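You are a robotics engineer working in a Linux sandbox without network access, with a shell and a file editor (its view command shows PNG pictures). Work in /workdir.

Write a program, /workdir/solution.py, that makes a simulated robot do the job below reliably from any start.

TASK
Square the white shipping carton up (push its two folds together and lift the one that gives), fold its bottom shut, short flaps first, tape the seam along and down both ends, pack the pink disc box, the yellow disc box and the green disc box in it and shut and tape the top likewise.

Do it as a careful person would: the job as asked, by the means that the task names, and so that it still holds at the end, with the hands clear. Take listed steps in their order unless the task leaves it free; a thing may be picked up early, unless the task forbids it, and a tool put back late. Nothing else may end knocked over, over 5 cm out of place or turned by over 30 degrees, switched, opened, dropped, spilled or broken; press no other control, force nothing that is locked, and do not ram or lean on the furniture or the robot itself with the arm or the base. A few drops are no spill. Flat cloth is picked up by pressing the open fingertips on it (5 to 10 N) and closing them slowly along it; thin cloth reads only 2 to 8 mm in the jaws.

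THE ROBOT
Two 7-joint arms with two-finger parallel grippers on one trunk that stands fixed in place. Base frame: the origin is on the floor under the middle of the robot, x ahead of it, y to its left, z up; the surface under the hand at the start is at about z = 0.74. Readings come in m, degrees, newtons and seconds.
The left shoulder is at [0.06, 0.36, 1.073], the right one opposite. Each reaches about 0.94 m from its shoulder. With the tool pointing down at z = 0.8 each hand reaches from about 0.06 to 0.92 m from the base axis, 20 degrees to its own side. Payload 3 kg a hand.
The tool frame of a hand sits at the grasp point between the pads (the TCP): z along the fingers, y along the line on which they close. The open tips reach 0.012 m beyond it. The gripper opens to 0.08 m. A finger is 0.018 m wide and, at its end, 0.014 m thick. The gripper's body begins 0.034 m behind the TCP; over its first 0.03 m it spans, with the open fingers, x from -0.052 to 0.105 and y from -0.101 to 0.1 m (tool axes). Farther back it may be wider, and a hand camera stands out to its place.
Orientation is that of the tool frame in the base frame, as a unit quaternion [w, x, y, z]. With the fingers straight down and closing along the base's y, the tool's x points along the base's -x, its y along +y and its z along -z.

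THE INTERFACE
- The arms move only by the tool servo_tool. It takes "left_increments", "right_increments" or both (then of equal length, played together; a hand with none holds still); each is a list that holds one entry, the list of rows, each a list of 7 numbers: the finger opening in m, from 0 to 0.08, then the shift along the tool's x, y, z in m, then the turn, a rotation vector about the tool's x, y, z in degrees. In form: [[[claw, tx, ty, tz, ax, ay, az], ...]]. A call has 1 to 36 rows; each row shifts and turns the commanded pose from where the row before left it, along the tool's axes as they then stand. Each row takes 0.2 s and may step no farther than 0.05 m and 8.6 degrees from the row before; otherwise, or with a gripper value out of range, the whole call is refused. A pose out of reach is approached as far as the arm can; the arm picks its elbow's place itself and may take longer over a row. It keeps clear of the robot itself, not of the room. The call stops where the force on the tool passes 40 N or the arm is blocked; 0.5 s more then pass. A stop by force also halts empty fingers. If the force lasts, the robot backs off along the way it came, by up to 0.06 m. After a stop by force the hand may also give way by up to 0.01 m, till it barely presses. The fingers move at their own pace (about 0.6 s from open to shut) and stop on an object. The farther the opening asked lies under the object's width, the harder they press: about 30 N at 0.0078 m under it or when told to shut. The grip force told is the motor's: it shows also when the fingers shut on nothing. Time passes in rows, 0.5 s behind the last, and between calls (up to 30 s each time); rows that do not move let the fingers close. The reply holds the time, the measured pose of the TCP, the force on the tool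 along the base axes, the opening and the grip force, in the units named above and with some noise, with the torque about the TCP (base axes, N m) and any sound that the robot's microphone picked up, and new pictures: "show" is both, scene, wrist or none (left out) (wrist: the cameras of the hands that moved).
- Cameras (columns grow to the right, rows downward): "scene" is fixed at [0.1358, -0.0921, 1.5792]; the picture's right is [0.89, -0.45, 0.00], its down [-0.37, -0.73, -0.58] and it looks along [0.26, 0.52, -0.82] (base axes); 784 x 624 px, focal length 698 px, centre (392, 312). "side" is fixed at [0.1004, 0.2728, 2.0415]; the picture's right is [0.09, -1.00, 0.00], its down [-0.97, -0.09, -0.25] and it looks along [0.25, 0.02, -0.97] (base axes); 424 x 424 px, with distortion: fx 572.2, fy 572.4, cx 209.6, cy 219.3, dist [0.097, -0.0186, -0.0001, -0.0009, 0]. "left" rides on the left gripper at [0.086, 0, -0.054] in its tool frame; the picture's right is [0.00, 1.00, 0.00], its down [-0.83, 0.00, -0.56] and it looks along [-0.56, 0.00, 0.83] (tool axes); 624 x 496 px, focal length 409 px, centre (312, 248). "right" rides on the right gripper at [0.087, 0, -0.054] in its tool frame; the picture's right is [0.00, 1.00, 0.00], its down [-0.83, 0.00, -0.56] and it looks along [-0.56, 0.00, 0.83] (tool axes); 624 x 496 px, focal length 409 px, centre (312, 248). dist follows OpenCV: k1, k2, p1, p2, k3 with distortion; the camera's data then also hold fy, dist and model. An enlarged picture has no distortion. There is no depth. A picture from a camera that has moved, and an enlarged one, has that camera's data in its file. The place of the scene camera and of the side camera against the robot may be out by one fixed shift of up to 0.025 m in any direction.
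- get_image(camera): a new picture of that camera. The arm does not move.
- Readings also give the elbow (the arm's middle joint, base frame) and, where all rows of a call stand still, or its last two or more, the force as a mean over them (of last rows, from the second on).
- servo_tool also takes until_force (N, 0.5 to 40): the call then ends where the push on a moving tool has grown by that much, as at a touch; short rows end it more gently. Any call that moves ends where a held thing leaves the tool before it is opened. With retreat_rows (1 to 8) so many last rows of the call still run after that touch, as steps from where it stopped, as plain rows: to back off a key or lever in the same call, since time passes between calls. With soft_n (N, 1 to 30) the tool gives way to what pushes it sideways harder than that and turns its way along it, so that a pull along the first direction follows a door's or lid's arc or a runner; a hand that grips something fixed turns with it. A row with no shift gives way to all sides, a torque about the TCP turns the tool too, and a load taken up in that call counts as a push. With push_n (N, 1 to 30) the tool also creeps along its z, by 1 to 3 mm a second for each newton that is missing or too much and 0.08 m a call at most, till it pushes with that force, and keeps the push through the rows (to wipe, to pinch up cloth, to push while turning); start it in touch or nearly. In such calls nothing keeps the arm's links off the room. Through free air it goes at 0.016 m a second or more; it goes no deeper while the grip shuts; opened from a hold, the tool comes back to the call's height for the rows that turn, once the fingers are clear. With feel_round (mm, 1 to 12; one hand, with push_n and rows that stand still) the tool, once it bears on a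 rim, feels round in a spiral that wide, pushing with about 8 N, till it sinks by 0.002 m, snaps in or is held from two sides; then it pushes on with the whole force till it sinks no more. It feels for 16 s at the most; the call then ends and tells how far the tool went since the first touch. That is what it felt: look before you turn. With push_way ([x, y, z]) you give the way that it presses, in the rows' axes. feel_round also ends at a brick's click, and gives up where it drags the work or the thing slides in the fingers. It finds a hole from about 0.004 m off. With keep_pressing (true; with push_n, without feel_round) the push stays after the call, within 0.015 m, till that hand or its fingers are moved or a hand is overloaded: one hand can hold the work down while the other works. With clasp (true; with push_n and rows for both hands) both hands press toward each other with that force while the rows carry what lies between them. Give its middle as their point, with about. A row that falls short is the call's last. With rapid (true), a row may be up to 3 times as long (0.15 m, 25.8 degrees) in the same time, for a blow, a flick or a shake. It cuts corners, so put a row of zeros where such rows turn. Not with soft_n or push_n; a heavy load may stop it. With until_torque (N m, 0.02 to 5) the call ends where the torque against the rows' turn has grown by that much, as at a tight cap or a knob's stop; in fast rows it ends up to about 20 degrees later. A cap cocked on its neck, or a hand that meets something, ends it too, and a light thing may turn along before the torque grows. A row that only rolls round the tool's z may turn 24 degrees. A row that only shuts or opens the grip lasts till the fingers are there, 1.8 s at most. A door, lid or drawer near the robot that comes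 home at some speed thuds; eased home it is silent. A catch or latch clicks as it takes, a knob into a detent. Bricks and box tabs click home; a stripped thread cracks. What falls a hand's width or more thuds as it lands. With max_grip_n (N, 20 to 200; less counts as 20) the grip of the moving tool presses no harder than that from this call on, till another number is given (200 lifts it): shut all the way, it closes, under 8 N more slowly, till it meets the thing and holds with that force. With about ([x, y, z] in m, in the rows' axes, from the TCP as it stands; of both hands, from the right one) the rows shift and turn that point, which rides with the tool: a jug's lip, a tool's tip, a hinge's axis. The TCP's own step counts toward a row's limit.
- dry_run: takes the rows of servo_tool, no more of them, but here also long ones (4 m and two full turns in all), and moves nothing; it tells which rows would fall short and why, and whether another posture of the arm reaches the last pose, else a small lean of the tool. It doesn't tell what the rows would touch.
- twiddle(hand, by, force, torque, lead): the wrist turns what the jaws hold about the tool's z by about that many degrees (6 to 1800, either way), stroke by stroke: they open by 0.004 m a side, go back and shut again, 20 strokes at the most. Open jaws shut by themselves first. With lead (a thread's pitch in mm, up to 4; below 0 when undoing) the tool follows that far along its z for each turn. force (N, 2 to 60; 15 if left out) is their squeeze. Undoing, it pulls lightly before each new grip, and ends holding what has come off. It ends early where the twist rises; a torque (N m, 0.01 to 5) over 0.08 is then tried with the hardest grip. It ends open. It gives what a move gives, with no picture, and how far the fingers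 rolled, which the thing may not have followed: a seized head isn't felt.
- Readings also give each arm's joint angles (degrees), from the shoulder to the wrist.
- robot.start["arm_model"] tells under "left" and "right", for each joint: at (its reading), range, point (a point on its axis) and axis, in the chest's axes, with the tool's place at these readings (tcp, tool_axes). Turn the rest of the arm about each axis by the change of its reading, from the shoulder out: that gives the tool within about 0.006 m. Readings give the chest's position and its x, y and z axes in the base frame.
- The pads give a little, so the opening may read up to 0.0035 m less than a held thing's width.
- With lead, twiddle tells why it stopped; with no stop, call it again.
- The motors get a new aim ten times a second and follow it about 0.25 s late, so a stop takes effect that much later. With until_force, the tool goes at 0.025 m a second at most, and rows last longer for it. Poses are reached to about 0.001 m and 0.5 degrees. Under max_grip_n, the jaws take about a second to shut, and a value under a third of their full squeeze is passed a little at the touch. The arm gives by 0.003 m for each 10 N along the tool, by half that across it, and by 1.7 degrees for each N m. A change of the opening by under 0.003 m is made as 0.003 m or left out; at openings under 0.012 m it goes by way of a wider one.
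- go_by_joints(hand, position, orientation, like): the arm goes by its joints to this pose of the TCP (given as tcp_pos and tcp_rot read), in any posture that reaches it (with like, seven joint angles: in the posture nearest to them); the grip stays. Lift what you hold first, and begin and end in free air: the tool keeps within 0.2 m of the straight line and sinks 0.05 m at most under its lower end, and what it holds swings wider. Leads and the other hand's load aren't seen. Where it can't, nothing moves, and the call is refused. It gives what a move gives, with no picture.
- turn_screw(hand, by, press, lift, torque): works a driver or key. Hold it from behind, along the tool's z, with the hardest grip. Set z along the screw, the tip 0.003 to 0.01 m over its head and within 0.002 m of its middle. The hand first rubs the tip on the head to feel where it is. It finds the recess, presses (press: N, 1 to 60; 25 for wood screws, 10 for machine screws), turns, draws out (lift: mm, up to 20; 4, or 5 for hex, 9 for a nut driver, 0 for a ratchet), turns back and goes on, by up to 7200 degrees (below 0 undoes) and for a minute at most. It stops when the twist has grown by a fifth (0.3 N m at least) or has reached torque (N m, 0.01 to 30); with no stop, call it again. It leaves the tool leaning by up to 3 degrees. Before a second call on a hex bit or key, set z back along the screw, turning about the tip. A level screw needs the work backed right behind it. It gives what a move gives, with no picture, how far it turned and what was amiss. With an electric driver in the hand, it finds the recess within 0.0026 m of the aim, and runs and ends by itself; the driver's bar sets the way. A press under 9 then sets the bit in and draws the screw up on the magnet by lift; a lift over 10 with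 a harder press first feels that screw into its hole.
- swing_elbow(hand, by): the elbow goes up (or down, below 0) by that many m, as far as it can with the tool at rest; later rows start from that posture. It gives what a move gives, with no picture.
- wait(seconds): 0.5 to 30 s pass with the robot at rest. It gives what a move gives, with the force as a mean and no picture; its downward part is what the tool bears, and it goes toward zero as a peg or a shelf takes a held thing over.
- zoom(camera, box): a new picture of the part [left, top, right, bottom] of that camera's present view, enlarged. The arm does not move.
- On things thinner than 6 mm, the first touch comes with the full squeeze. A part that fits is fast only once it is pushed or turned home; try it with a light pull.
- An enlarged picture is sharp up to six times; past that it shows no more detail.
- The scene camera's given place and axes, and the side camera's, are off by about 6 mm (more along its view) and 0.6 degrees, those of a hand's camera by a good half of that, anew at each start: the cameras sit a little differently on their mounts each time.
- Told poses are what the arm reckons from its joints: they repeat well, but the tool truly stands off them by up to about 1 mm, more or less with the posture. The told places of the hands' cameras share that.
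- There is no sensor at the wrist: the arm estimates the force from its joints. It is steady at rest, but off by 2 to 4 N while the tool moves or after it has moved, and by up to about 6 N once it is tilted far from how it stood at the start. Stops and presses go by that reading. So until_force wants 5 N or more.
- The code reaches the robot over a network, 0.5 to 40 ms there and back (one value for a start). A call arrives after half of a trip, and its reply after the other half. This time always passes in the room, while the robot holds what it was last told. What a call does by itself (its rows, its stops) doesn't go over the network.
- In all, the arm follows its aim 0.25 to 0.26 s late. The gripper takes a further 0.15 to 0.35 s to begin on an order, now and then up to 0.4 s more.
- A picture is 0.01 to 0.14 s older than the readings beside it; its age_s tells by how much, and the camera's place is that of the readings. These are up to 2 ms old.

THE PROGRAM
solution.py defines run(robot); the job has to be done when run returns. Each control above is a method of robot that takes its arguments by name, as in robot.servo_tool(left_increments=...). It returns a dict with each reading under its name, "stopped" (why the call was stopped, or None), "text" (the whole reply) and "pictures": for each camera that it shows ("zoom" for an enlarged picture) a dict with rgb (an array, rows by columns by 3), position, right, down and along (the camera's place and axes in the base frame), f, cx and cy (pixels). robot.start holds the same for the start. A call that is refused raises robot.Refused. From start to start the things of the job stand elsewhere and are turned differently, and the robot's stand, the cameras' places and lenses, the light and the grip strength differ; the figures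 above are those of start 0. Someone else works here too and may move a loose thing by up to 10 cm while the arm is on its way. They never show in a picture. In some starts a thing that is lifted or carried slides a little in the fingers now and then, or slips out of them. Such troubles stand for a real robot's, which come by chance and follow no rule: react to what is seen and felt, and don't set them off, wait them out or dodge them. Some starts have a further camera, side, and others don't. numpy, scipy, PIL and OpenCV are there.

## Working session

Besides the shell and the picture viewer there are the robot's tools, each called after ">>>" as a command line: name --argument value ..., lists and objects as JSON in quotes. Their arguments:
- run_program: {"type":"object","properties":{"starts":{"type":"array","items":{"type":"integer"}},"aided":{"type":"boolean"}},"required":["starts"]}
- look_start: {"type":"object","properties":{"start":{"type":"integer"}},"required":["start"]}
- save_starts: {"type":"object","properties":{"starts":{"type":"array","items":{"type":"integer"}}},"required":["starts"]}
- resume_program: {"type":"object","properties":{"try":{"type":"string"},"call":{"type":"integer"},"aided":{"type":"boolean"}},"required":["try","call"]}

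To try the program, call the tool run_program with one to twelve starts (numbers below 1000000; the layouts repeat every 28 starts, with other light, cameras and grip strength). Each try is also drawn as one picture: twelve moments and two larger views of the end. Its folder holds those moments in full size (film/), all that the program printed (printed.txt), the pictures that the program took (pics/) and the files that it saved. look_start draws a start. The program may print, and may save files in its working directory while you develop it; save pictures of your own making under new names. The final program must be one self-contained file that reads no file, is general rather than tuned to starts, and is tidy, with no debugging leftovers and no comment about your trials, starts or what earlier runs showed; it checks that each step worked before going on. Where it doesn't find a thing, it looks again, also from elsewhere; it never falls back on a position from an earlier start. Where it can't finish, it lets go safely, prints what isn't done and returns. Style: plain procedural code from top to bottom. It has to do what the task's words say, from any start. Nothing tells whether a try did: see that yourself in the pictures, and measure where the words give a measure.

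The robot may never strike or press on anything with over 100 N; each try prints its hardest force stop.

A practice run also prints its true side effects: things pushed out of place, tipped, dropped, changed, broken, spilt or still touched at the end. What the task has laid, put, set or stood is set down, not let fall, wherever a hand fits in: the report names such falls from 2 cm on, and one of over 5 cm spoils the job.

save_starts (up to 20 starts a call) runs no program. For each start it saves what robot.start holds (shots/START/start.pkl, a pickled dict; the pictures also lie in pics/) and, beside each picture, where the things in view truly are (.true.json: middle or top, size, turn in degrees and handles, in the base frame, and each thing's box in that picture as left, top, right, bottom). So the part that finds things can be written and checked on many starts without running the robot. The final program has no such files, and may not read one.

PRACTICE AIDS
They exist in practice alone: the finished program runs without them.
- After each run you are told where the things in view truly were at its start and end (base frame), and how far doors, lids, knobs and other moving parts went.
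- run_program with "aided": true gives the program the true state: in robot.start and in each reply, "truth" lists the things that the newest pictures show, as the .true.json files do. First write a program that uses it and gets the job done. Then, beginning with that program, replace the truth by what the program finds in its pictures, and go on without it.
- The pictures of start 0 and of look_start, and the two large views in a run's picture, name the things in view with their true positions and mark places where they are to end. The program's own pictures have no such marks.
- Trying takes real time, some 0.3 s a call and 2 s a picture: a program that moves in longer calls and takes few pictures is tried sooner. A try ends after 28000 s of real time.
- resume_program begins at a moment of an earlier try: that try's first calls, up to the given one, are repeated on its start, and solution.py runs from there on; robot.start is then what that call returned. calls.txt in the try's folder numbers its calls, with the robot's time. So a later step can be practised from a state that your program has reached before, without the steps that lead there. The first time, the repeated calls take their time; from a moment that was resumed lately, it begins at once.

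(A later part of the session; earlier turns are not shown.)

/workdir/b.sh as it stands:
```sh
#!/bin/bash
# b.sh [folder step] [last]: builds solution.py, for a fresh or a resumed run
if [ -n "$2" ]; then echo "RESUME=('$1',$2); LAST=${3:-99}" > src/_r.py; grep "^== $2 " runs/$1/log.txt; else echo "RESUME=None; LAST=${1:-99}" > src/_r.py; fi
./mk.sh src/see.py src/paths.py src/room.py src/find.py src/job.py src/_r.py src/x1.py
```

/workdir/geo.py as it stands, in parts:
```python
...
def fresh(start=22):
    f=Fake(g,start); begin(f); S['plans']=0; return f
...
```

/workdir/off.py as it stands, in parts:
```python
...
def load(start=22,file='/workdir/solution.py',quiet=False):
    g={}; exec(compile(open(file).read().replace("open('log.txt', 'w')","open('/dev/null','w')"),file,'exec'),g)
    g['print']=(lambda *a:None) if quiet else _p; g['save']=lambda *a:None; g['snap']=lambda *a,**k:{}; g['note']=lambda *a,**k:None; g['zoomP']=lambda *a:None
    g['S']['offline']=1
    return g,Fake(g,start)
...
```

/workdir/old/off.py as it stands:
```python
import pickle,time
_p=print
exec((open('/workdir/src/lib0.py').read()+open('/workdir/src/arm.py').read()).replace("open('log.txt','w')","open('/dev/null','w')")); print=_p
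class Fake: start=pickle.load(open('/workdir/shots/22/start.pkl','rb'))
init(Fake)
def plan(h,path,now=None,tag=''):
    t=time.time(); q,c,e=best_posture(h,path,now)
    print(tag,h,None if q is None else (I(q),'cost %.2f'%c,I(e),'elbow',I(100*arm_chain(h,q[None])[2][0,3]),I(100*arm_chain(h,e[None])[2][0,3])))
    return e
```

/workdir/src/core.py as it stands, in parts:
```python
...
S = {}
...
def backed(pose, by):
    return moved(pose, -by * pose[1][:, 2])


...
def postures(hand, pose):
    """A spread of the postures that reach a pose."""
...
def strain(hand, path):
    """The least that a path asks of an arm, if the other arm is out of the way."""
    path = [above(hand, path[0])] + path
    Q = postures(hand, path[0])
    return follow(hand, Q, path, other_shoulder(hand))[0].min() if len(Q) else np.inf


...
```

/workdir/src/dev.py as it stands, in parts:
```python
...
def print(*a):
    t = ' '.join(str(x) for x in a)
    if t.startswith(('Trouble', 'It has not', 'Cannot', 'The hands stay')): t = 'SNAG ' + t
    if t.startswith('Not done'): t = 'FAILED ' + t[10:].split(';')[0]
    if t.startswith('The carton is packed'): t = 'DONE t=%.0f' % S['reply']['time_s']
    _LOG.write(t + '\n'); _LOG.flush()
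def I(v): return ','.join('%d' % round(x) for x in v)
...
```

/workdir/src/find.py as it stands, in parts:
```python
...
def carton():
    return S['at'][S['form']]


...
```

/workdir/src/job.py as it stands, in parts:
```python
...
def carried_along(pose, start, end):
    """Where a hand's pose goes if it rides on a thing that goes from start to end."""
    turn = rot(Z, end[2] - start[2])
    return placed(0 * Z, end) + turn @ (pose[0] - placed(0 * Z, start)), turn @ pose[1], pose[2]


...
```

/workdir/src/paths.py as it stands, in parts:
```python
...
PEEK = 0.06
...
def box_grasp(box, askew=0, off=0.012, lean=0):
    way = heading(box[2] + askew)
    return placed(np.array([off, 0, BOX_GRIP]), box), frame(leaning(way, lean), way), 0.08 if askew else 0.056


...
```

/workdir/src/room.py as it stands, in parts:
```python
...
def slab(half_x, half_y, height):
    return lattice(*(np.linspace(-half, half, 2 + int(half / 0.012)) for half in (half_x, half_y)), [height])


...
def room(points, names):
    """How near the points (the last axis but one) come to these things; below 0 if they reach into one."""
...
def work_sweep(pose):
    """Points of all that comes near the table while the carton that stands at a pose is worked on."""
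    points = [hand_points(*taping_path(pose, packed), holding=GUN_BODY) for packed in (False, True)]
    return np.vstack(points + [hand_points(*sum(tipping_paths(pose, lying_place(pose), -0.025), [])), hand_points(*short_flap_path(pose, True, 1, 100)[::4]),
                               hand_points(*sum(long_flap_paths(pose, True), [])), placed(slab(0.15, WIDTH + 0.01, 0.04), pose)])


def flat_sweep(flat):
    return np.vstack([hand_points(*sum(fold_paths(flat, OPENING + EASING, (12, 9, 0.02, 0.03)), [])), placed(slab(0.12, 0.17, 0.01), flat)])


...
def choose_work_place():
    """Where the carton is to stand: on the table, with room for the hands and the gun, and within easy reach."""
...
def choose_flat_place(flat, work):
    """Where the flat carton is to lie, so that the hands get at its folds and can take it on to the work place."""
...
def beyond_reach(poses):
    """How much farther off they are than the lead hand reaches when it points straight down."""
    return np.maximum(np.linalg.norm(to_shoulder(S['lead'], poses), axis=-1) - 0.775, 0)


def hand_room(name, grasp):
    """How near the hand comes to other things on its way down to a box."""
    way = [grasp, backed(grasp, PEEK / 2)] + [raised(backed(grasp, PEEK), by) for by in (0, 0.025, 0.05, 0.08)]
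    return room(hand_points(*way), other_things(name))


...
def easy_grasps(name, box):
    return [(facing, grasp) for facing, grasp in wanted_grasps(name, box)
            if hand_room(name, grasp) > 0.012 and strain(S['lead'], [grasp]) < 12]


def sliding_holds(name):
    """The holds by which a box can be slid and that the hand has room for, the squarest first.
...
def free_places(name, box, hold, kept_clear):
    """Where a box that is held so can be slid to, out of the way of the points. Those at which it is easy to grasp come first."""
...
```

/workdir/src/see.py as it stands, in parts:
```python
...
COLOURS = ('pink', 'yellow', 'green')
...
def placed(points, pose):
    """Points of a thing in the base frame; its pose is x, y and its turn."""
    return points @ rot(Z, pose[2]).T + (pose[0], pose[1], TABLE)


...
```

View /workdir/runs/111_start95/film.png

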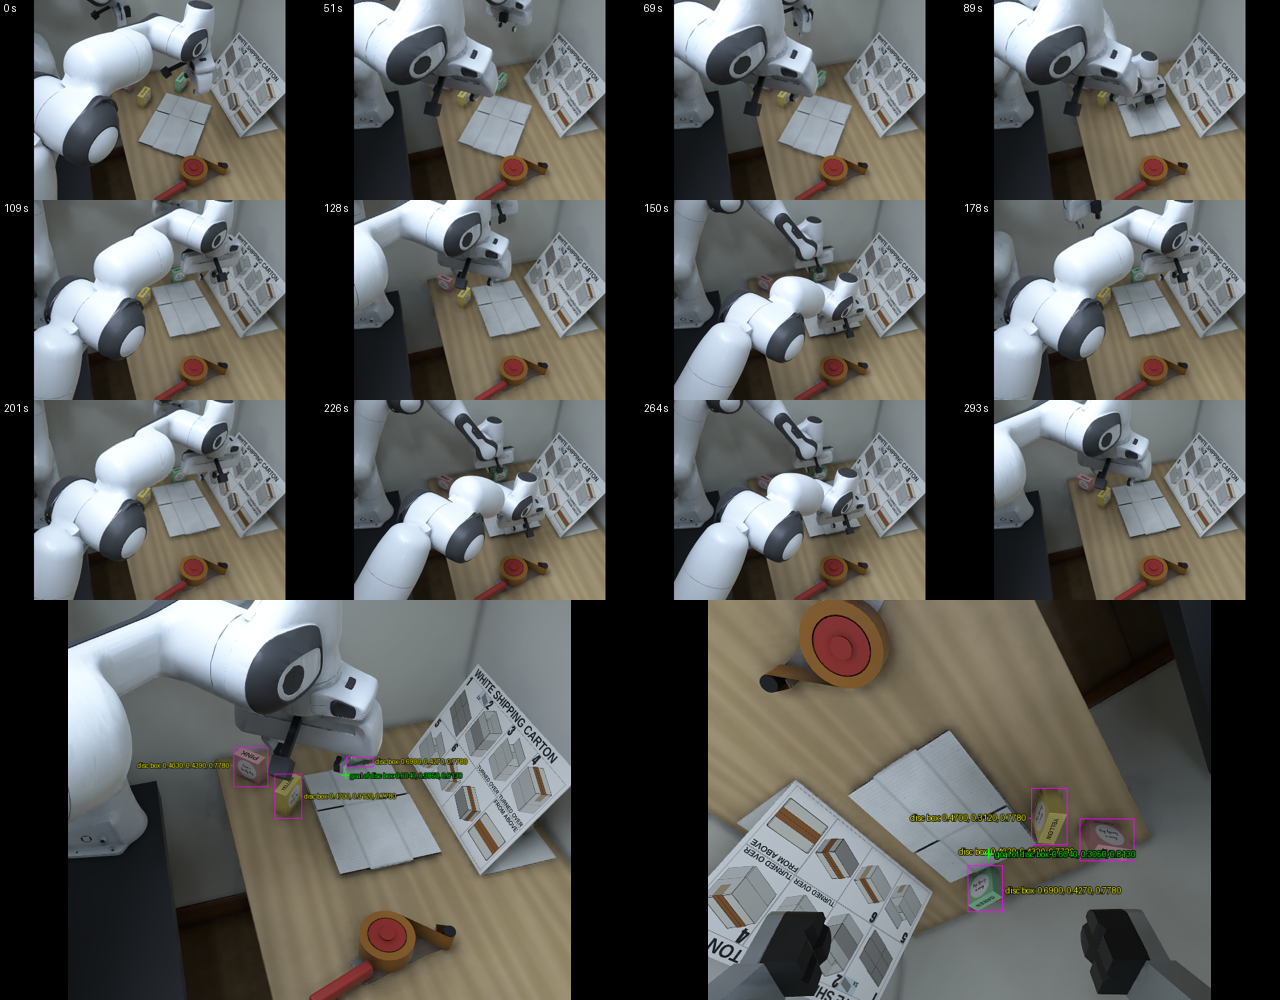

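```bash
cd /workdir && cat t5.py | head -30; cat off.py; cat > t35.py <<'E'
from t5 import *
import geo; G=geo.g
for run,name in (('111_start95','green'),('111_start94','yellow')):
    S.clear(); f=fresh(int(run[-2:])%28); st=pickle.load(open('runs/%s/state01.pkl'%run,'rb')); S.update(st); S['offline']=1; S['robot']=f
    print({k:I(v[:3]*(1e3,1e3,1)) for k,v in S['at'].items()})
    S['work']=choose_work_place(); goal=choose_flat_place(carton(),S['work']); print(S['work'],goal)
    needed=np.vstack([work_sweep(S['work']),flat_sweep(goal)])
    for box,hold in itertools.islice(sliding_holds(name),5):
        print(' hold',I(box*(1e3,1e3,1)),I(hold[0]*1e3),I(hold[1][:,0]*100),I(hold[1][:,2]*100))
        for p in itertools.islice(free_places(name,box,hold,needed),0,13,3):
            old=S['at'][name]; S['at'][name]=p; r=room(needed,[name]); S['at'][name]=old
            print('   ',I(p*(1e3,1e3,1)),'room %.0f'%(r*1e3),len(easy_grasps(name,p)))
E
python3 t35.py
```

```text
import os; os.environ['OMP_NUM_THREADS']='1'; os.environ['OPENBLAS_NUM_THREADS']='1'
os.system('./b.sh')
from geo import *
from lay import things
import pickle,time,sys
from multiprocessing import Pool
def setup(s):
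    f=fresh(s); st=f.start; S['casts']={}; S['mounts']=np.zeros((2,6))
    V=[prepare(c,st['pictures'][c]) for c in ('scene','left','right')]
    tb=find_table(V); yaw=tb[2]; near=tb[:2]@heading(yaw)[:2]; left=tb[:2]@heading(yaw+90)[:2]; S['inward']=heading(yaw); S['corner']=near*heading(yaw)+left*heading(yaw+90)+TABLE*Z; S['wall']=(heading(yaw+90),left+.012)
    T,B=things(s); A=S['at']={c:np.r_[b['centre'][:2],b['yaw']] for c,b in zip(COLOURS,B)}; A['wall']=np.r_[S['corner'][:2],yaw]
    sh,sp=SHAPES['leaflet'],SPOTS['leaflet']; A['leaflet']=best_fit(V[1:],sh,search(V,sp,table_places(.013,.3,.65),yaw+np.arange(-25,26,5)))
    if s<12:
        pics,_=pickle.load(open('runs/053_start%d/g01_survey.pkl'%s,'rb')); A['leaflet']=spot('leaflet',None,[prepare(c,pics[c]) for c in HANDS])[0]
    if s==19: A['leaflet']=np.array([.8,.2,0])
    g=T.get('red tape gun'); sh,sp=SHAPES['tape gun'],SPOTS['tape gun']
    A['tape gun']=np.r_[g['centre'][:2],g['yaw']] if g else best_fit(V[1:],sh,search(V,sp,table_places(.013),yaw+np.arange(-40,41,5)))
    c=T['white shipping carton']; A['flat carton']=np.r_[(np.array(c['centre'])+0.07*heading(c['yaw']))[:2],c['yaw']+90]
    S['lane']=S['wall'][1]-placed(0*Z,A['tape gun'])@S['wall'][0]
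    return f
def job(s):
    setup(s); t=time.time(); A=S['at']; K=[1e3,1e3,1]; o='%2d'%s
    try:
        w=choose_work_place(); o+=' | work %s %s %.0fs'%(I(w*K),S['dbg'],time.time()-t); t=time.time()
        p=choose_flat_place(A['flat carton'],w); o+=' | flat %s>%s %s %.0fs'%(I(A['flat carton']*K),I(p*K),S['dbg'],time.time()-t)
        return o,dict(A,work=w,target=p)
    except Snag as e: return o+' none',dict(A)
if __name__=='__main__':
    L=[int(a) for a in sys.argv[1:]] or range(28)
    R=[]
"""Kinematic stand-in: python3 off.py [start] runs solution.py without physics."""
import pickle,time,sys,numpy as np
from scipy.spatial.transform import Rotation
_p=print
class Refused(Exception): pass
class Fake:
    Refused=Refused
    def __init__(s,g,start):
        s.g=g; s.start=pickle.load(open('/workdir/shots/%d/start.pkl'%start,'rb')); s.t=0; s.n=0; s.offline=True
        s.q={h:np.array(s.start[h+'_joint angles'],float) for h in g['HANDS']}; s.w={h:0.08 for h in s.q}; s.cmd={}; s.watch=None
    def pose(s,h):
        p,R=s.g['arm_chain'](h,s.q[h][None])[:2]; return p[0],Rotation.from_matrix(R[0]).as_matrix()
    def reply(s,text=''):
        s.n+=1; r=dict(stopped=None,text=text,time_s=s.t,pictures={})
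        for h in s.q:
            p,R=s.pose(h); x,y,z,w=Rotation.from_matrix(R).as_quat()
            r.update({h+'_tcp_pos':p.tolist(),h+'_tcp_rot':[w,x,y,z],h+'_ft_force':[0,0,0],h+'_torque':[0,0,0],h+'_gripper_width':s.w[h],h+'_joint angles':s.q[h].tolist(),h+'_finger_force':0})
        return r
    def servo_tool(s,left_increments=None,right_increments=None,**k):
        inc={h:v[0] for h,v in (('left',left_increments),('right',right_increments)) if v}
        for i in range(len(next(iter(inc.values())))):
            for h in inc:
                r=inc[h][i]; assert np.linalg.norm(r[1:4])<=0.05 and np.linalg.norm(r[4:])<=8.6 and 0<=r[0]<=0.08,r
                p,R=s.cmd.get(h) or s.g['S'].get('cmd0',{}).get(h) or (np.array(s.start[h+'_tcp_pos']),Rotation.from_quat(np.roll(s.start[h+'_tcp_rot'],-1)).as_matrix())
                p=p+R@r[1:4]; R=R@Rotation.from_rotvec(r[4:],degrees=True).as_matrix(); s.cmd[h]=(p,R); s.w[h]=r[0]
                s.q[h]=s.g['arm_solve'](h,s.q[h][None],p,R,4)[0][0]
            s.t+=0.2
            if s.watch: s.watch(s)
        s.t+=0.5
        return s.reply()
    def go_by_joints(s,hand,position,orientation,like):
        s.q[hand]=np.array(like); s.cmd[hand]=s.pose(hand); s.t+=4; return s.reply()
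    def swing_elbow(s,hand,by): return s.reply()
    def wait(s,seconds): s.t+=seconds; return s.reply()
    def get_image(s,camera):
        r=s.reply(); r['pictures']={camera:s.start['pictures'][camera]}; return r
    def zoom(s,camera,box):
        r=s.reply(); r['pictures']={'zoom':s.start['pictures'][camera]}; return r
def load(start=22,file='/workdir/solution.py',quiet=False):
    g={}; exec(compile(open(file).read().replace("open('log.txt', 'w')","open('/dev/null','w')"),file,'exec'),g)
    g['print']=(lambda *a:None) if quiet else _p; g['save']=lambda *a:None; g['snap']=lambda *a,**k:{}; g['note']=lambda *a,**k:None; g['zoomP']=lambda *a:None
    g['S']['offline']=1
    return g,Fake(g,start)
if __name__=='__main__':
    g,f=load(int(sys.argv[1]) if len(sys.argv)>1 else 22); t=time.time(); g['run'](f); print('ok: %d calls, %.0f s, cpu %.1f'%(f.n,f.t,time.time()-t))
{'wall': '320,539,0', 'pink': '402,439,132', 'yellow': '470,312,48', 'green': '679,365,43', 'tape gun': '523,-146,19', 'leaflet': '828,193,-1', 'flat carton': '583,141,321'}
[0.52336695 0.11867877 0.        ] [0.64947707 0.23856305 0.        ]
 hold 679,365,43 688,374,811 73,68,0 0,0,-100
    679,385,43 room -16 2
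    519,445,43 room 1 1
    619,425,43 room -16 2
    699,365,73 room -15 2
    719,345,43 room -9 2
 hold 679,365,43 670,357,811 -73,-68,0 0,0,-100
    819,465,103 room 45 1
    799,485,73 room 22 1
    819,485,103 room 56 1
    519,465,58 room 17 1
    739,485,88 room -2 1
 hold 679,365,43 670,357,811 73,68,0 0,0,-100
    679,385,43 room -16 2
    519,445,43 room 1 1
    619,425,43 room -16 2
    699,365,73 room -15 2
    719,345,43 room -9 2
 hold 679,365,43 679,365,811 73,68,0 0,0,-100
    679,385,43 room -16 2
    519,445,43 room 1 1
    619,425,43 room -16 2
    699,365,73 room -15 2
    719,345,43 room -9 2
 hold 679,365,43 688,374,811 -73,-68,0 0,0,-100
    819,465,88 room 38 1
    799,465,88 room 23 1
    519,465,73 room 16 1
    679,385,43 room -16 2
    519,445,43 room 1 1
{'wall': '419,539,0', 'pink': '527,450,157', 'yellow': '519,247,124', 'green': '634,448,117', 'tape gun': '615,-162,16', 'leaflet': '868,177,-6', 'flat carton': '706,96,342'}
[0.58716272 0.10101115 0.        ] [0.52418198 0.13404791 5.        ]
 hold 519,247,124 512,257,811 -56,83,0 0,0,-100
    499,367,184 room -13 2
    519,227,139 room -12 2
    499,367,169 room -14 2
    479,387,184 room -1 2
    519,187,124 room -14 1
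 hold 519,247,124 526,237,811 56,-83,0 0,0,-100
    499,367,184 room -13 2
    519,227,139 room -12 2
    499,367,169 room -14 2
    499,247,124 room -14 2
    479,387,109 room -13 2
 hold 519,247,124 526,237,811 -56,83,0 0,0,-100
    499,367,184 room -13 2
    519,227,139 room -12 2
    499,367,169 room -14 2
    499,247,124 room -14 2
    479,387,109 room -13 2
 hold 519,247,124 519,247,811 -56,83,0 0,0,-100
    499,367,184 room -13 2
    519,227,139 room -12 2
    499,367,169 room -14 2
    499,247,124 room -14 2
    479,387,109 room -13 2
 hold 519,247,124 512,257,811 56,-83,0 0,0,-100
    499,367,184 room -13 2
    519,227,139 room -12 2
    499,367,169 room -14 2
    479,387,184 room -1 2
    519,187,124 room -14 1
```

```bash
cd /workdir && cat > t36.py <<'E'
from t5 import *
import geo; G=geo.g
for run,name in (('111_start92','green'),):
    S.clear(); f=fresh(int(run[-2:])%28); st=pickle.load(open('runs/%s/state01.pkl'%run,'rb')); S.update(st); S['offline']=1; S['robot']=f
    S['at']['green']=np.array([.913,-.094,127])
    print({k:I(v[:3]*(1e3,1e3,1)) for k,v in S['at'].items()})
    S['work']=choose_work_place(); goal=choose_flat_place(carton(),S['work']); print(S['work'],goal)
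    needed=np.vstack([work_sweep(S['work']),flat_sweep(goal)])
    print([ (c,beyond_reach(S['at'][c])) for c in COLOURS])
    for box,hold in itertools.islice(sliding_holds(name),8):
        print(' hold',I(box*(1e3,1e3,1)),I(hold[0]*1e3),I(hold[1][:,0]*100),I(hold[1][:,2]*100),strain('right',[backed(hold,PEEK),hold]))
        for p in itertools.islice(free_places(name,box,hold,needed),0,13,6):
            old=S['at'][name]; S['at'][name]=p; r=room(needed,[name]); S['at'][name]=old
            print('   ',I(p*(1e3,1e3,1)),'room %.0f'%(r*1e3),len(easy_grasps(name,p)),strain('right',[backed(hold,PEEK),hold,carried_along(hold,box,p)]))
E
python3 t36.py; grep -h -E "shift|table" runs/*_start{8,36,64,25,53,81,109}/log.txt | tail -20; cp runs/111_start92/pics/*scene* /tmp/ 2>/dev/null; ls runs/111_start92/pics | head -5
```

```text
{'wall': '818,84,-45', 'pink': '756,-80,-22', 'yellow': '874,-198,94', 'green': '913,-94,127', 'tape gun': '495,-640,310', 'leaflet': '820,-480,-49', 'flat carton': '627,-345,318'}
[  0.62796872  -0.26871583 -12.        ] [  0.57512346  -0.33039547 -25.        ]
[('pink', np.float64(0.0)), ('yellow', np.float64(0.05449867259596353)), ('green', np.float64(0.11832180092058653))]
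   table 818,83,-45
   shift green 912,-94,127 872,-94,82 askew 89
   shift pink 751,-82,-21 771,-82,23 askew 44
   shift yellow 873,-201,93 833,-361,48 askew -30
   shift green 872,-94,83 812,-74,98 askew -90
== 0 look the table over t=0 call=0 g=0 cpu=0
SNAG Trouble while trying to look the table over: the right arm has no posture for the next move.
SNAG Trouble while trying to look the table over: the right arm has no posture for the next move.
SNAG Trouble while trying to look the table over: the right arm has no posture for the next move.
SNAG Trouble while trying to look the table over: the right arm has no posture for the next move.
FAILED look the table over
== 0 look the table over t=0 call=0 g=0 cpu=0
   table 818,82,-45
   shift green 905,-151,148 845,-191,148 askew 0
   shift gun 351,-621,7 461,-602,7
   shift gun 351,-620,7 461,-602,7
== 0 look the table over t=0 call=0 g=0 cpu=0
   table 820,85,-45
   shift green 906,-151,148 866,-191,148 askew 0
   shift gun 702,-414,350 466,-631,350
000_left.json
000_left.png
000_right.json
000_right.png
000_scene.jsongrep: runs/*_start25/log.txt: No such file or directory
```

View /workdir/runs/111_start92/film.png

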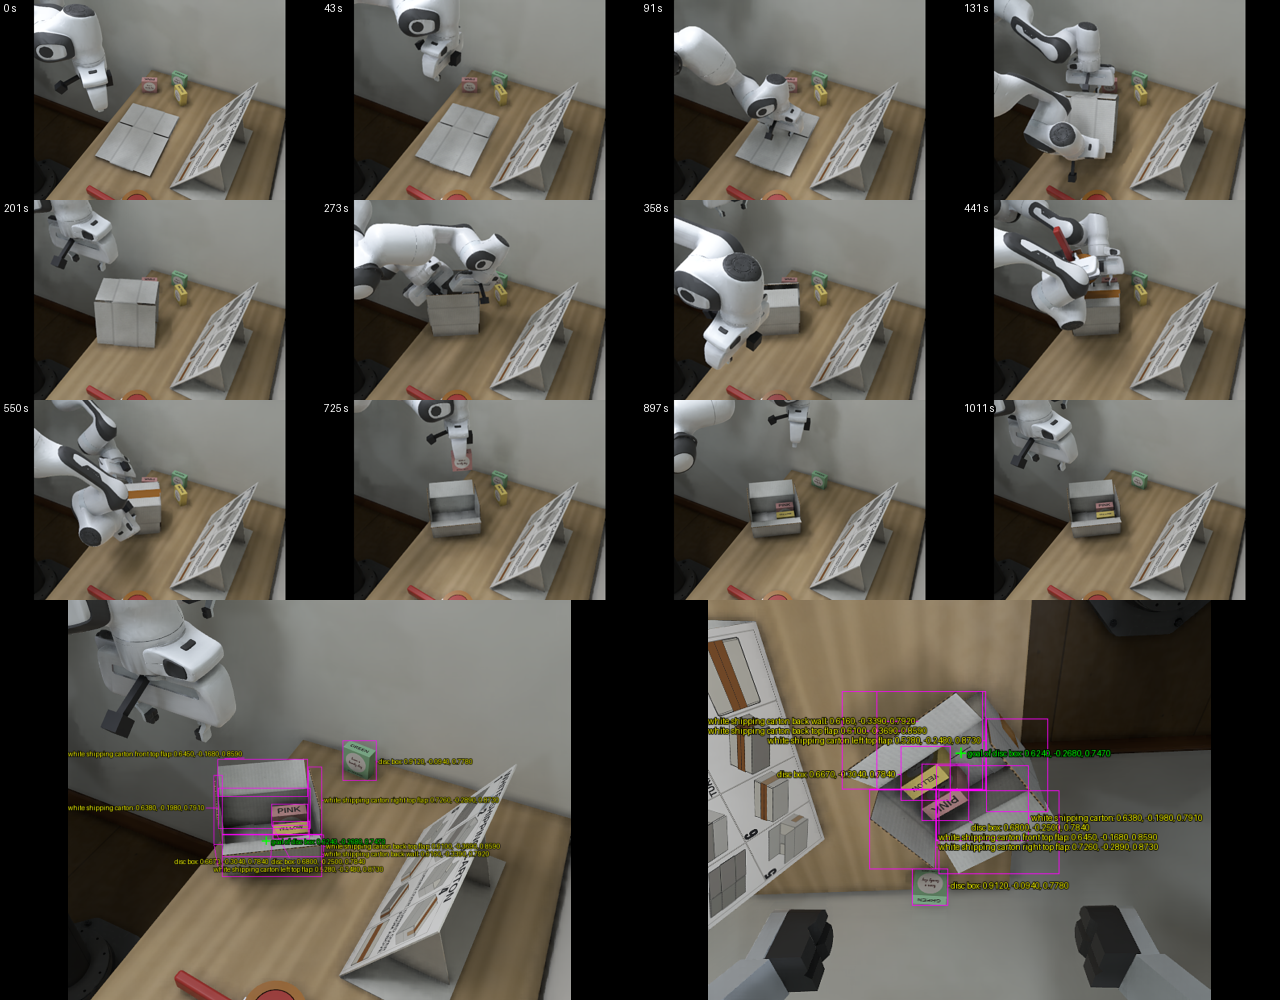

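```bash
cd /workdir && cat > t36.py <<'E'
from t5 import *
import geo; G=geo.g
run,name='111_start92','green'
S.clear(); f=fresh(int(run[-2:])%28); st=pickle.load(open('runs/%s/state01.pkl'%run,'rb')); S.update(st); S['offline']=1; S['robot']=f
box=S['at']['green']=np.array([.913,-.094,127])
print(S['wall'])
for drop in ((),('pink','yellow')):
  for d in drop: del S['at'][d]
  print('without',drop)
  for way in (0,180):
    for askew in (0,-15,15,-30,30,-44,44,-60,60,90):
      row=[]
      for lean in (-75,-60,-45,-30,-15,0,15,30,45,60,75):
        best=None
        for off in (-0.024,-0.012,0,0.012,.024) if askew!=90 else (0,):
          hold=box_grasp(box+way*Z,askew,off,lean); gap=hand_room(name,hold)
          if gap>-0.01 and len(postures('right',hold)):
            s=strain('right',[backed(hold,PEEK),hold])
            if best is None or s<best[0]: best=(s,gap,off)
        if best: row.append('lean %d off %d gap %d strain %.1f'%(lean,best[2]*1e3,best[1]*1e3,best[0]))
      if row: print(way,askew,' | '.join(row))
E
python3 t36.py
```

```text
(array([0.7049483 , 0.70925869, 0.        ]), np.float64(0.648096447208443))
without ()
0 44 lean -60 off -12 gap -5 strain 1.0 | lean -45 off 24 gap -9 strain 1.1
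0 60 lean -75 off -12 gap -4 strain 24.5 | lean -60 off -12 gap -5 strain 0.8 | lean -45 off 24 gap -8 strain 0.2 | lean -30 off 24 gap 0 strain 1.3
0 90 lean -75 off 0 gap -4 strain 0.5 | lean -60 off 0 gap 2 strain 0.6 | lean -45 off 0 gap 1 strain 0.5
180 44 lean 45 off -24 gap -9 strain 1.1 | lean 60 off -24 gap -3 strain 0.8 | lean 75 off 0 gap -6 strain 0.7
180 60 lean 30 off -24 gap 0 strain 1.9 | lean 45 off -24 gap 8 strain 0.2 | lean 60 off -24 gap -2 strain 0.5 | lean 75 off 0 gap -8 strain 1.5
180 90 lean 45 off 0 gap 6 strain 1.4 | lean 60 off 0 gap 2 strain 0.6 | lean 75 off 0 gap -4 strain 0.5
without ('pink', 'yellow')
0 44 lean -75 off 12 gap 2 strain 21.8 | lean -60 off 24 gap -3 strain 0.8 | lean -45 off 24 gap -9 strain 1.1
0 60 lean -75 off 24 gap 23 strain 1.2 | lean -60 off 24 gap 19 strain 0.5 | lean -45 off 24 gap 11 strain 0.2 | lean -30 off 24 gap 3 strain 1.3
0 90 lean -75 off 0 gap 38 strain 0.5 | lean -60 off 0 gap 44 strain 0.6 | lean -45 off 0 gap 48 strain 0.5
180 44 lean 45 off -24 gap -9 strain 1.1 | lean 60 off -24 gap -3 strain 0.8 | lean 75 off -24 gap 1 strain 0.5
180 60 lean 30 off -24 gap 0 strain 1.9 | lean 45 off -24 gap 11 strain 0.2 | lean 60 off -24 gap 19 strain 0.5 | lean 75 off -24 gap 23 strain 0.5
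180 90 lean 45 off 0 gap 25 strain 1.4 | lean 60 off 0 gap 48 strain 0.6 | lean 75 off 0 gap 49 strain 0.5
```

```bash
cd /workdir && cat > t36.py <<'E'
from t5 import *
import geo; G=geo.g
run,name='111_start92','green'
S.clear(); f=fresh(int(run[-2:])%28); st=pickle.load(open('runs/%s/state13.pkl'%run,'rb')); S.update(st); S['offline']=1; S['robot']=f
box=S['at']['green']=np.array([.913,-.094,127])
print({k:I(v[:3]*(1e3,1e3,1)) for k,v in S['at'].items()}, carton())
for way in (0,180):
    for askew in (0,-15,15,-30,30,-44,44,-60,60,90):
      row=[]
      for lean in (-75,-60,-45,-30,-15,0,15,30,45,60,75):
        best=None
        for off in (-0.024,-0.012,0,0.012,.024) if askew!=90 else (0,):
          hold=box_grasp(box+way*Z,askew,off,lean); gap=hand_room(name,hold)
          if gap>-0.01 and len(postures('right',hold)):
            s=strain('right',[backed(hold,PEEK),hold])
            if best is None or s<best[0]: best=(s,gap,off)
        if best: row.append('lean %d off %d gap %d strain %.1f'%(lean,best[2]*1e3,best[1]*1e3,best[0]))
      if row: print(way,askew,' | '.join(row))
needed=placed(slab(0.15, 0.15, 0.04), carton())
for box,hold in itertools.islice(sliding_holds(name),8):
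        print(' hold',I(box*(1e3,1e3,1)),I(hold[0]*1e3),I(hold[1][:,0]*100),I(hold[1][:,2]*100),strain('right',[backed(hold,PEEK),hold]))
        for p in itertools.islice(free_places(name,box,hold,needed),0,13,6):
            old=S['at'][name]; S['at'][name]=p; r=room(needed,[name]); S['at'][name]=old
            print('   ',I(p*(1e3,1e3,1)),'room %.0f'%(r*1e3),len(easy_grasps(name,p)),strain('right',[backed(hold,PEEK),hold,carried_along(hold,box,p)]))
E
python3 t36.py
```

```text
{'wall': '818,84,-45', 'green': '913,-94,127', 'tape gun': '493,-641,311', 'leaflet': '820,-480,-49', 'standing carton': '628,-267,-11'} [  0.62790661  -0.26704903 -11.24912735  -2.60304579   1.0845349
  -0.86239835 -57.7336737  -58.04661948]
0 44 lean -75 off 24 gap 0 strain 29.2 | lean -60 off 24 gap -3 strain 9.2 | lean -45 off 24 gap -9 strain 6.0
0 60 lean -60 off 24 gap 6 strain 19.3 | lean -45 off 24 gap 11 strain 14.7 | lean -30 off 24 gap 3 strain 4.7
0 90 lean -45 off 0 gap 9 strain 48.1
180 44 lean 45 off -24 gap -9 strain 6.0 | lean 60 off -24 gap -3 strain 8.7 | lean 75 off -24 gap 0 strain 6.6
180 60 lean 30 off -24 gap 0 strain 5.8 | lean 45 off -24 gap 11 strain 14.7 | lean 60 off -24 gap 6 strain 17.9
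180 90 lean 45 off 0 gap 24 strain 48.1
```

```bash
cd /workdir && for s in 99 100 97; do echo "#### $s"; awk '/^== 16/{p=1} p' runs/111_start$s/log.txt | cut -c1-230 | head -48; done
```

```text
#### 99
== 16 tape the top t=906 call=370 g=47 cpu=94
  see tapegun 563,-200,10 q0.88 
   reach right rank 1.6 s 13,-5,2,118,1,78,5 -> 12,-2,4,123,1,71,6 
   reach left rank 2.0 J 8,-14,26,128,7,64,31 -> 6,21,12,129,67,37,-130 
  again stancart 527,77,0,-3,87,81,44,48 q0.82 err 0,0,0
  again tapegun 562,-200,9 q0.92 err -2,1,-1
   gun: tcp in gun axes [-33.8 -17.9  31.9] tilt 0 yaw off 0.2 grip 23.9 told [-28.  -18.5  52. ]
    119,40:2 119,40:2 118,40:2 116,40:3 114,40:4 113,40:5g21 111,40:5g21R 111,25:6g21R 111,8:7g21R 94,16:-4g21 94,14:-1g21R 78,12:3g21R 55,12:2R 30,12:4R 0,12:2R 30,12:4g21R 60,11:5RR 94,12:2g21RR 121,2:3 119,8:3 119,8:2 118,8:2 1
     !! t=1034.2 heard: snap
     !! t=1050.0 heard: thud
     !! t=1050.0 stopped in row 7 (right hand): the held thing left the tool; the commanded pose is now the measured one
[down] t=1051.5 | R p=536,-223,964 e=0,0,1 F=1,0,1 g=0.0
  see stancart 528,78,0,-3,87,81,68,66 q0.52 err 0,0,0
     truth  btf=90 ltf=90 ftf=90 rtf=90 lw=87 | C 525,149,791 yaw 0 tilt 90
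     tape [1.0, 1.0]
     tape [0.93, 0.73]
     tape [1.0]
== 17 put the tape gun back t=1068 call=439 g=52 cpu=102
  see tapegun 533,183,283 q0.22 err -61,486,0
  see tapegun 335,540,0 q0.00 
  see tapegun 640,-37,62 q0.11 
  see tapegun 651,175,206 q0.32 err 57,478,13
SNAG Trouble while trying to put the tape gun back: the tape gun is not found.
   <snag> btf=90 ltf=90 rtf=90 ftf=90 lw=87 bbf=90 | C 525,149,791 yaw 0 tilt 90
[snag] t=1093.1 | L p=328,364,1282 e=1,-1,0 F=-1,0,0 q=-26,-54,9,132,18,98,-73 | R p=453,-210,1095 e=0,0,0 F=2,2,0 q=6,-20,13,135,6,71,16
  see tapegun 543,185,275 q0.22 err -51,488,-8
  see tapegun 710,-363,80 q0.00 
  see tapegun 686,-11,149 q0.16 
  see tapegun 637,186,232 q0.36 err 43,489,39
SNAG Trouble while trying to put the tape gun back: the tape gun is not found.
   <snag> btf=90 ltf=90 rtf=90 ftf=90 lw=87 bbf=90 | C 525,149,791 yaw 0 tilt 90
[snag] t=1117.7 | L p=327,366,1282 e=0,1,0 F=1,-1,-2 q=-35,-55,13,132,22,101,-78 | R p=453,-210,1094 e=0,0,-1 F=0,0,1 q=6,-20,12,135,7,71,16
  see tapegun 602,166,193 q0.26 err 8,469,0
  see tapegun 799,-246,156 q0.20 
  see tapegun 685,-15,144 q0.18 
  see tapegun 635,186,233 q0.32 err 41,489,40
SNAG Trouble while trying to put the tape gun back: the tape gun is not found.
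   <snag> btf=90 ltf=90 rtf=90 ftf=90 lw=87 bbf=90 | C 525,149,791 yaw 0 tilt 90
[snag] t=1141.9 | L p=327,364,1282 e=0,-1,0 F=-1,1,0 q=-44,-57,16,131,26,103,-84 | R p=453,-210,1095 e=0,0,0 F=1,2,1 q=6,-20,12,135,6,71,16
  see tapegun 588,164,190 q0.20 err -6,467,-3
  see tapegun 335,540,0 q0.00 
  see tapegun 635,-38,61 q0.20 
  see tapegun 584,159,332 q0.37 err -10,462,-41
SNAG Trouble while trying to put the tape gun back: the tape gun is not found.
   <snag> btf=90 ltf=90 rtf=90 ftf=90 lw=87 bbf=90 | C 525,149,791 yaw 0 tilt 90
[snag] t=1166.0 | L p=327,365,1282 e=0,0,0 F=0,-1,1 q=-53,-59,20,131,29,107,-89 | R p=453,-211,1094 e=0,0,-1 F=2,0,1 q=7,-20,12,135,6,71,15
  see tapegun 538,183,282 q0.24 err -56,486,-1
  see tapegun 688,-360,71 q0.00 
#### 100
== 16 tape the top t=1006 call=411 g=56 cpu=123
  see tapegun 747,-209,4 q0.80 
   reach right rank 1.6 s 14,29,-4,72,3,91,6 -> 12,30,-1,79,2,83,6 
   reach left rank 2.0 J 6,-12,25,127,6,64,29 -> 0,23,16,127,63,37,-129 
  again stancart 546,92,0,-3,88,82,44,47 q0.87 err -1,0,0
  again tapegun 747,-209,4 q0.90 err -1,2,-1
   gun: tcp in gun axes [-33.4 -17.3  32.6] tilt 1 yaw off 0.3 grip 28.1 told [-28.  -18.5  52. ]
    119,40:-1 119,40:-1 118,40:1 116,40:1 114,40:3R 114,25:3R 114,8:2R 94,16:-6 94,14:1R 78,12:3R 55,13:1R 30,12:1R 0,12:2R 30,12:2RR 60,12:3R 94,13:0RR 121,2:0 119,8:-1 119,8:-1 118,8:-1 116,8:-2 114,8:-2 113,8:-4 111,8:-5R 111,2
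     !! t=1132.0 heard: snap
     !! t=1139.0 stopped in row 24 (right hand): the held thing left the tool; the commanded pose is now the measured one
SNAG Trouble while trying to tape the top: a move was stopped: stopped in row 24 (right hand): the held thing left the tool; the commanded pose is now the measured one.
   <snag> ftf=90 rtf=90 btf=90 ltf=90 rw=87 fbf=90 rbf=90 bbf=90 lbf=90 | C 544,165,791 yaw 0 tilt 90
[snag] t=1139.0 | L p=575,146,912 e=0,0,-2 F=1,-3,2 q=2,15,14,129,59,42,-122 | R p=669,-73,1076 e=0,0,0 F=0,0,-2 g=0.0 q=-9,31,19,106,96,87,39
  see stancart 546,93,0,-3,88,80,66,66 q0.52 err -1,0,0
     truth  btf=90 ltf=90 ftf=90 rtf=90 lw=87 | C 544,165,791 yaw 0 tilt 90
     tape [1.0, 1.0]
     tape [0.93, 0.8]
     tape [1.0]
== 17 put the tape gun back t=1165 call=479 g=62 cpu=130
  see tapegun 836,-40,143 q0.42 err 19,5,-19
  see tapegun 904,-82,143 q0.26 
  see falltapegun 788,17,66 q0.52 
   shift gun 788,17,66 627,-329,156
  again falltapegun 785,29,62 q0.14 err -32,74,-10
  see falltapegun 938,72,72 q0.27 
  see falltapegun 941,372,213 q0.41 err 124,417,-39
  see falltapegun 805,42,66 q0.29 
  see falltapegun 793,38,66 q0.46 
   shift gun 793,38,66 627,-329,156
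   reach right rank 13.9 J 16,56,46,48,-76,76,-102 -> -43,55,36,99,-158,-31,-105 
  again falltapegun 795,21,69 q0.16 err -22,66,-3
  see falltapegun 978,52,58 q0.25 
  see falltapegun 931,61,75 q0.29 err 114,106,3
  see falltapegun 806,42,67 q0.30 
  see falltapegun 794,37,67 q0.47 
   shift gun 794,37,67 627,-329,157
   reach right rank 14.3 J 14,59,54,48,-83,79,-101 -> -38,52,29,101,-146,-33,-115 
     !! t=1278.8 stopped in row 14 (right hand): the force on the tool passed its limit at 40 N (the readings are from after the stop); the command
SNAG Trouble while trying to put the tape gun back: a move was stopped: stopped in row 14 (right hand): the force on the tool passed its limit at 40 N (the readings are from after the stop); the commanded pose is now the measured 
   <snag> rw=87 rtf=90 rbf=90 btf=90 ftf=90 bbf=90 fbf=90 ltf=90 | C 544,165,791 yaw 0 tilt 90
[snag] t=1278.8 | L p=553,389,1095 e=0,0,0 F=1,-2,3 q=-2,-7,-1,122,0,71,-3 | R p=805,67,841 e=0,0,0 F=-2,-1,2 q=20,79,41,40,-86,62,-92
  see tapegun 1015,-85,341 q0.37 err 197,-40,-1
  see tapegun 901,-47,200 q0.23 
  see falltapegun 796,46,66 q0.51 
   shift gun 796,46,66 627,-299,156
SNAG Trouble while trying to put the tape gun back: the right arm has no posture for the next move.
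   <snag> ftf=90 rtf=90 ltf=90 btf=90 rw=87 fbf=90 | C 544,165,791 yaw 0 tilt 90
[snag] t=1310.0 | L p=553,389,1095 e=1,0,0 F=2,0,3 q=-19,-7,15,122,1,71,-4 | R p=355,-181,1282 e=1,-1,1 F=-1,0,0 q=7,-44,13,128,16,87,-37
#### 97
== 16 tape the top t=910 call=366 g=45 cpu=113
  see tapegun 569,-216,350 q0.85 
   reach right rank 1.6 s 10,-5,3,119,5,77,21 -> 10,-3,4,124,5,70,22 
   reach left rank 2.0 J 7,-14,27,128,7,64,32 -> 7,21,12,130,68,36,-131 
  again stancart 524,74,1,0,86,79,44,46 q0.83 err -1,-1,0
  again tapegun 570,-215,350 q0.91 err 0,1,-1
   gun: tcp in gun axes [-33.2 -17.3  32.4] tilt 0 yaw off 0.4 grip 38.0 told [-28.  -18.5  52. ]
    119,40:0 119,40:0 118,40:1 116,40:1 114,40:2 113,40:4 111,40:4R 111,25:4R 111,8:4R 94,16:-2 94,14:3R 78,12:6R 55,12:6R 30,12:8R 0,13:5R 30,12:7R 60,13:10RR 94,13:4RR 121,2:0 119,8:0 119,8:0 118,8:0 116,8:-1 114,8:-3 113,8:-4R 
     !! t=1038.6 heard: snap
     !! t=1048.2 stopped in row 36 (right hand): the held thing left the tool; the commanded pose is now the measured one
SNAG Trouble while trying to tape the top: a move was stopped: stopped in row 36 (right hand): the held thing left the tool; the commanded pose is now the measured one.
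   <snag> ftf=90 rtf=90 btf=90 ltf=90 rw=90 fbf=90 rbf=90 bbf=90 | C 521,152,791 yaw 4 tilt 90
[snag] t=1048.2 | L p=553,128,912 e=0,1,-1 F=1,0,-1 q=9,12,10,132,64,40,-123 | R p=603,-153,1061 e=0,0,0 F=1,-1,-1 g=0.0 q=0,20,4,103,56,92,29
  see stancart 525,81,4,0,86,78,67,66 q0.48 err -1,0,0
     truth  ltf=90 ftf=90 btf=90 rtf=90 lw=90 | C 521,152,791 yaw 4 tilt 90
     tape [1.0, 1.0]
     tape [1.0, 0.87]
     tape [1.0]
== 17 put the tape gun back t=1072 call=436 g=51 cpu=121
  see falltapegun 720,73,280 q0.66 
   shift gun 720,73,280 690,-245,250
  again falltapegun 718,66,277 q0.68 err 0,-1,-1
  see falltapegun 717,68,278 q0.74 
   shift gun 717,68,278 690,-245,248
  see tapegun 734,-255,254 q0.49 
  again tapegun 728,-255,248 q0.23 err 33,-14,0
  see tapegun 725,-259,252 q0.53 
  again tapegun 728,-255,248 q0.23 err 33,-14,0
  see tapegun 725,-259,251 q0.51 
  again tapegun 725,-263,249 q0.14 err 30,-22,1
SNAG Trouble while trying to put the tape gun back: the tape gun is not where it was.
   <snag> rtf=90 btf=90 ftf=90 ltf=90 rw=90 bbf=90 | C 521,152,791 yaw 4 tilt 90
[snag] t=1152.3 | L p=600,67,1098 e=0,0,0 F=0,1,0 q=-22,24,59,95,-17,78,40 | R p=704,-264,883 e=0,-1,1 F=0,0,1 q=25,31,-19,107,32,42,94
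  see falltapegun 694,-242,249 q0.68 err -1,-1,1
  again falltapegun 694,-242,248 q0.75 err -1,-1,0
  again falltapegun 695,-241,248 q0.71 err 0,0,0
     !! t=1202.9 stopped in row 16 (right hand): the held thing left the tool; the commanded pose is now the measured one
SNAG Trouble while trying to put the tape gun back: a move was stopped: stopped in row 16 (right hand): the held thing left the tool; the commanded pose is now the measured one.
   <snag> btf=90 | C 521,152,791 yaw 4 tilt 90
[snag] t=1202.9 | L p=326,364,1282 e=-1,0,0 F=0,1,0 q=-20,-54,6,133,15,97,-69 | R p=685,-259,1116 e=0,0,0 F=-2,-1,1 g=17.5 q=20,0,-10,122,-23,27,34
  see falltapegun 780,-148,284 q0.71 err 0,1,0
   shift gun 780,-148,284 570,-215,284
  again falltapegun 780,-150,284 q0.75 err 0,-1,0
  see falltapegun 571,-213,283 q0.77 err 0,-2,-1
  again falltapegun 570,-213,284 q0.75 err -1,-2,0
  again falltapegun 571,-209,284 q0.63 err 0,2,0
  see tapegun 577,-218,350 q0.85 err 0,0,0
DONE t=1307
```

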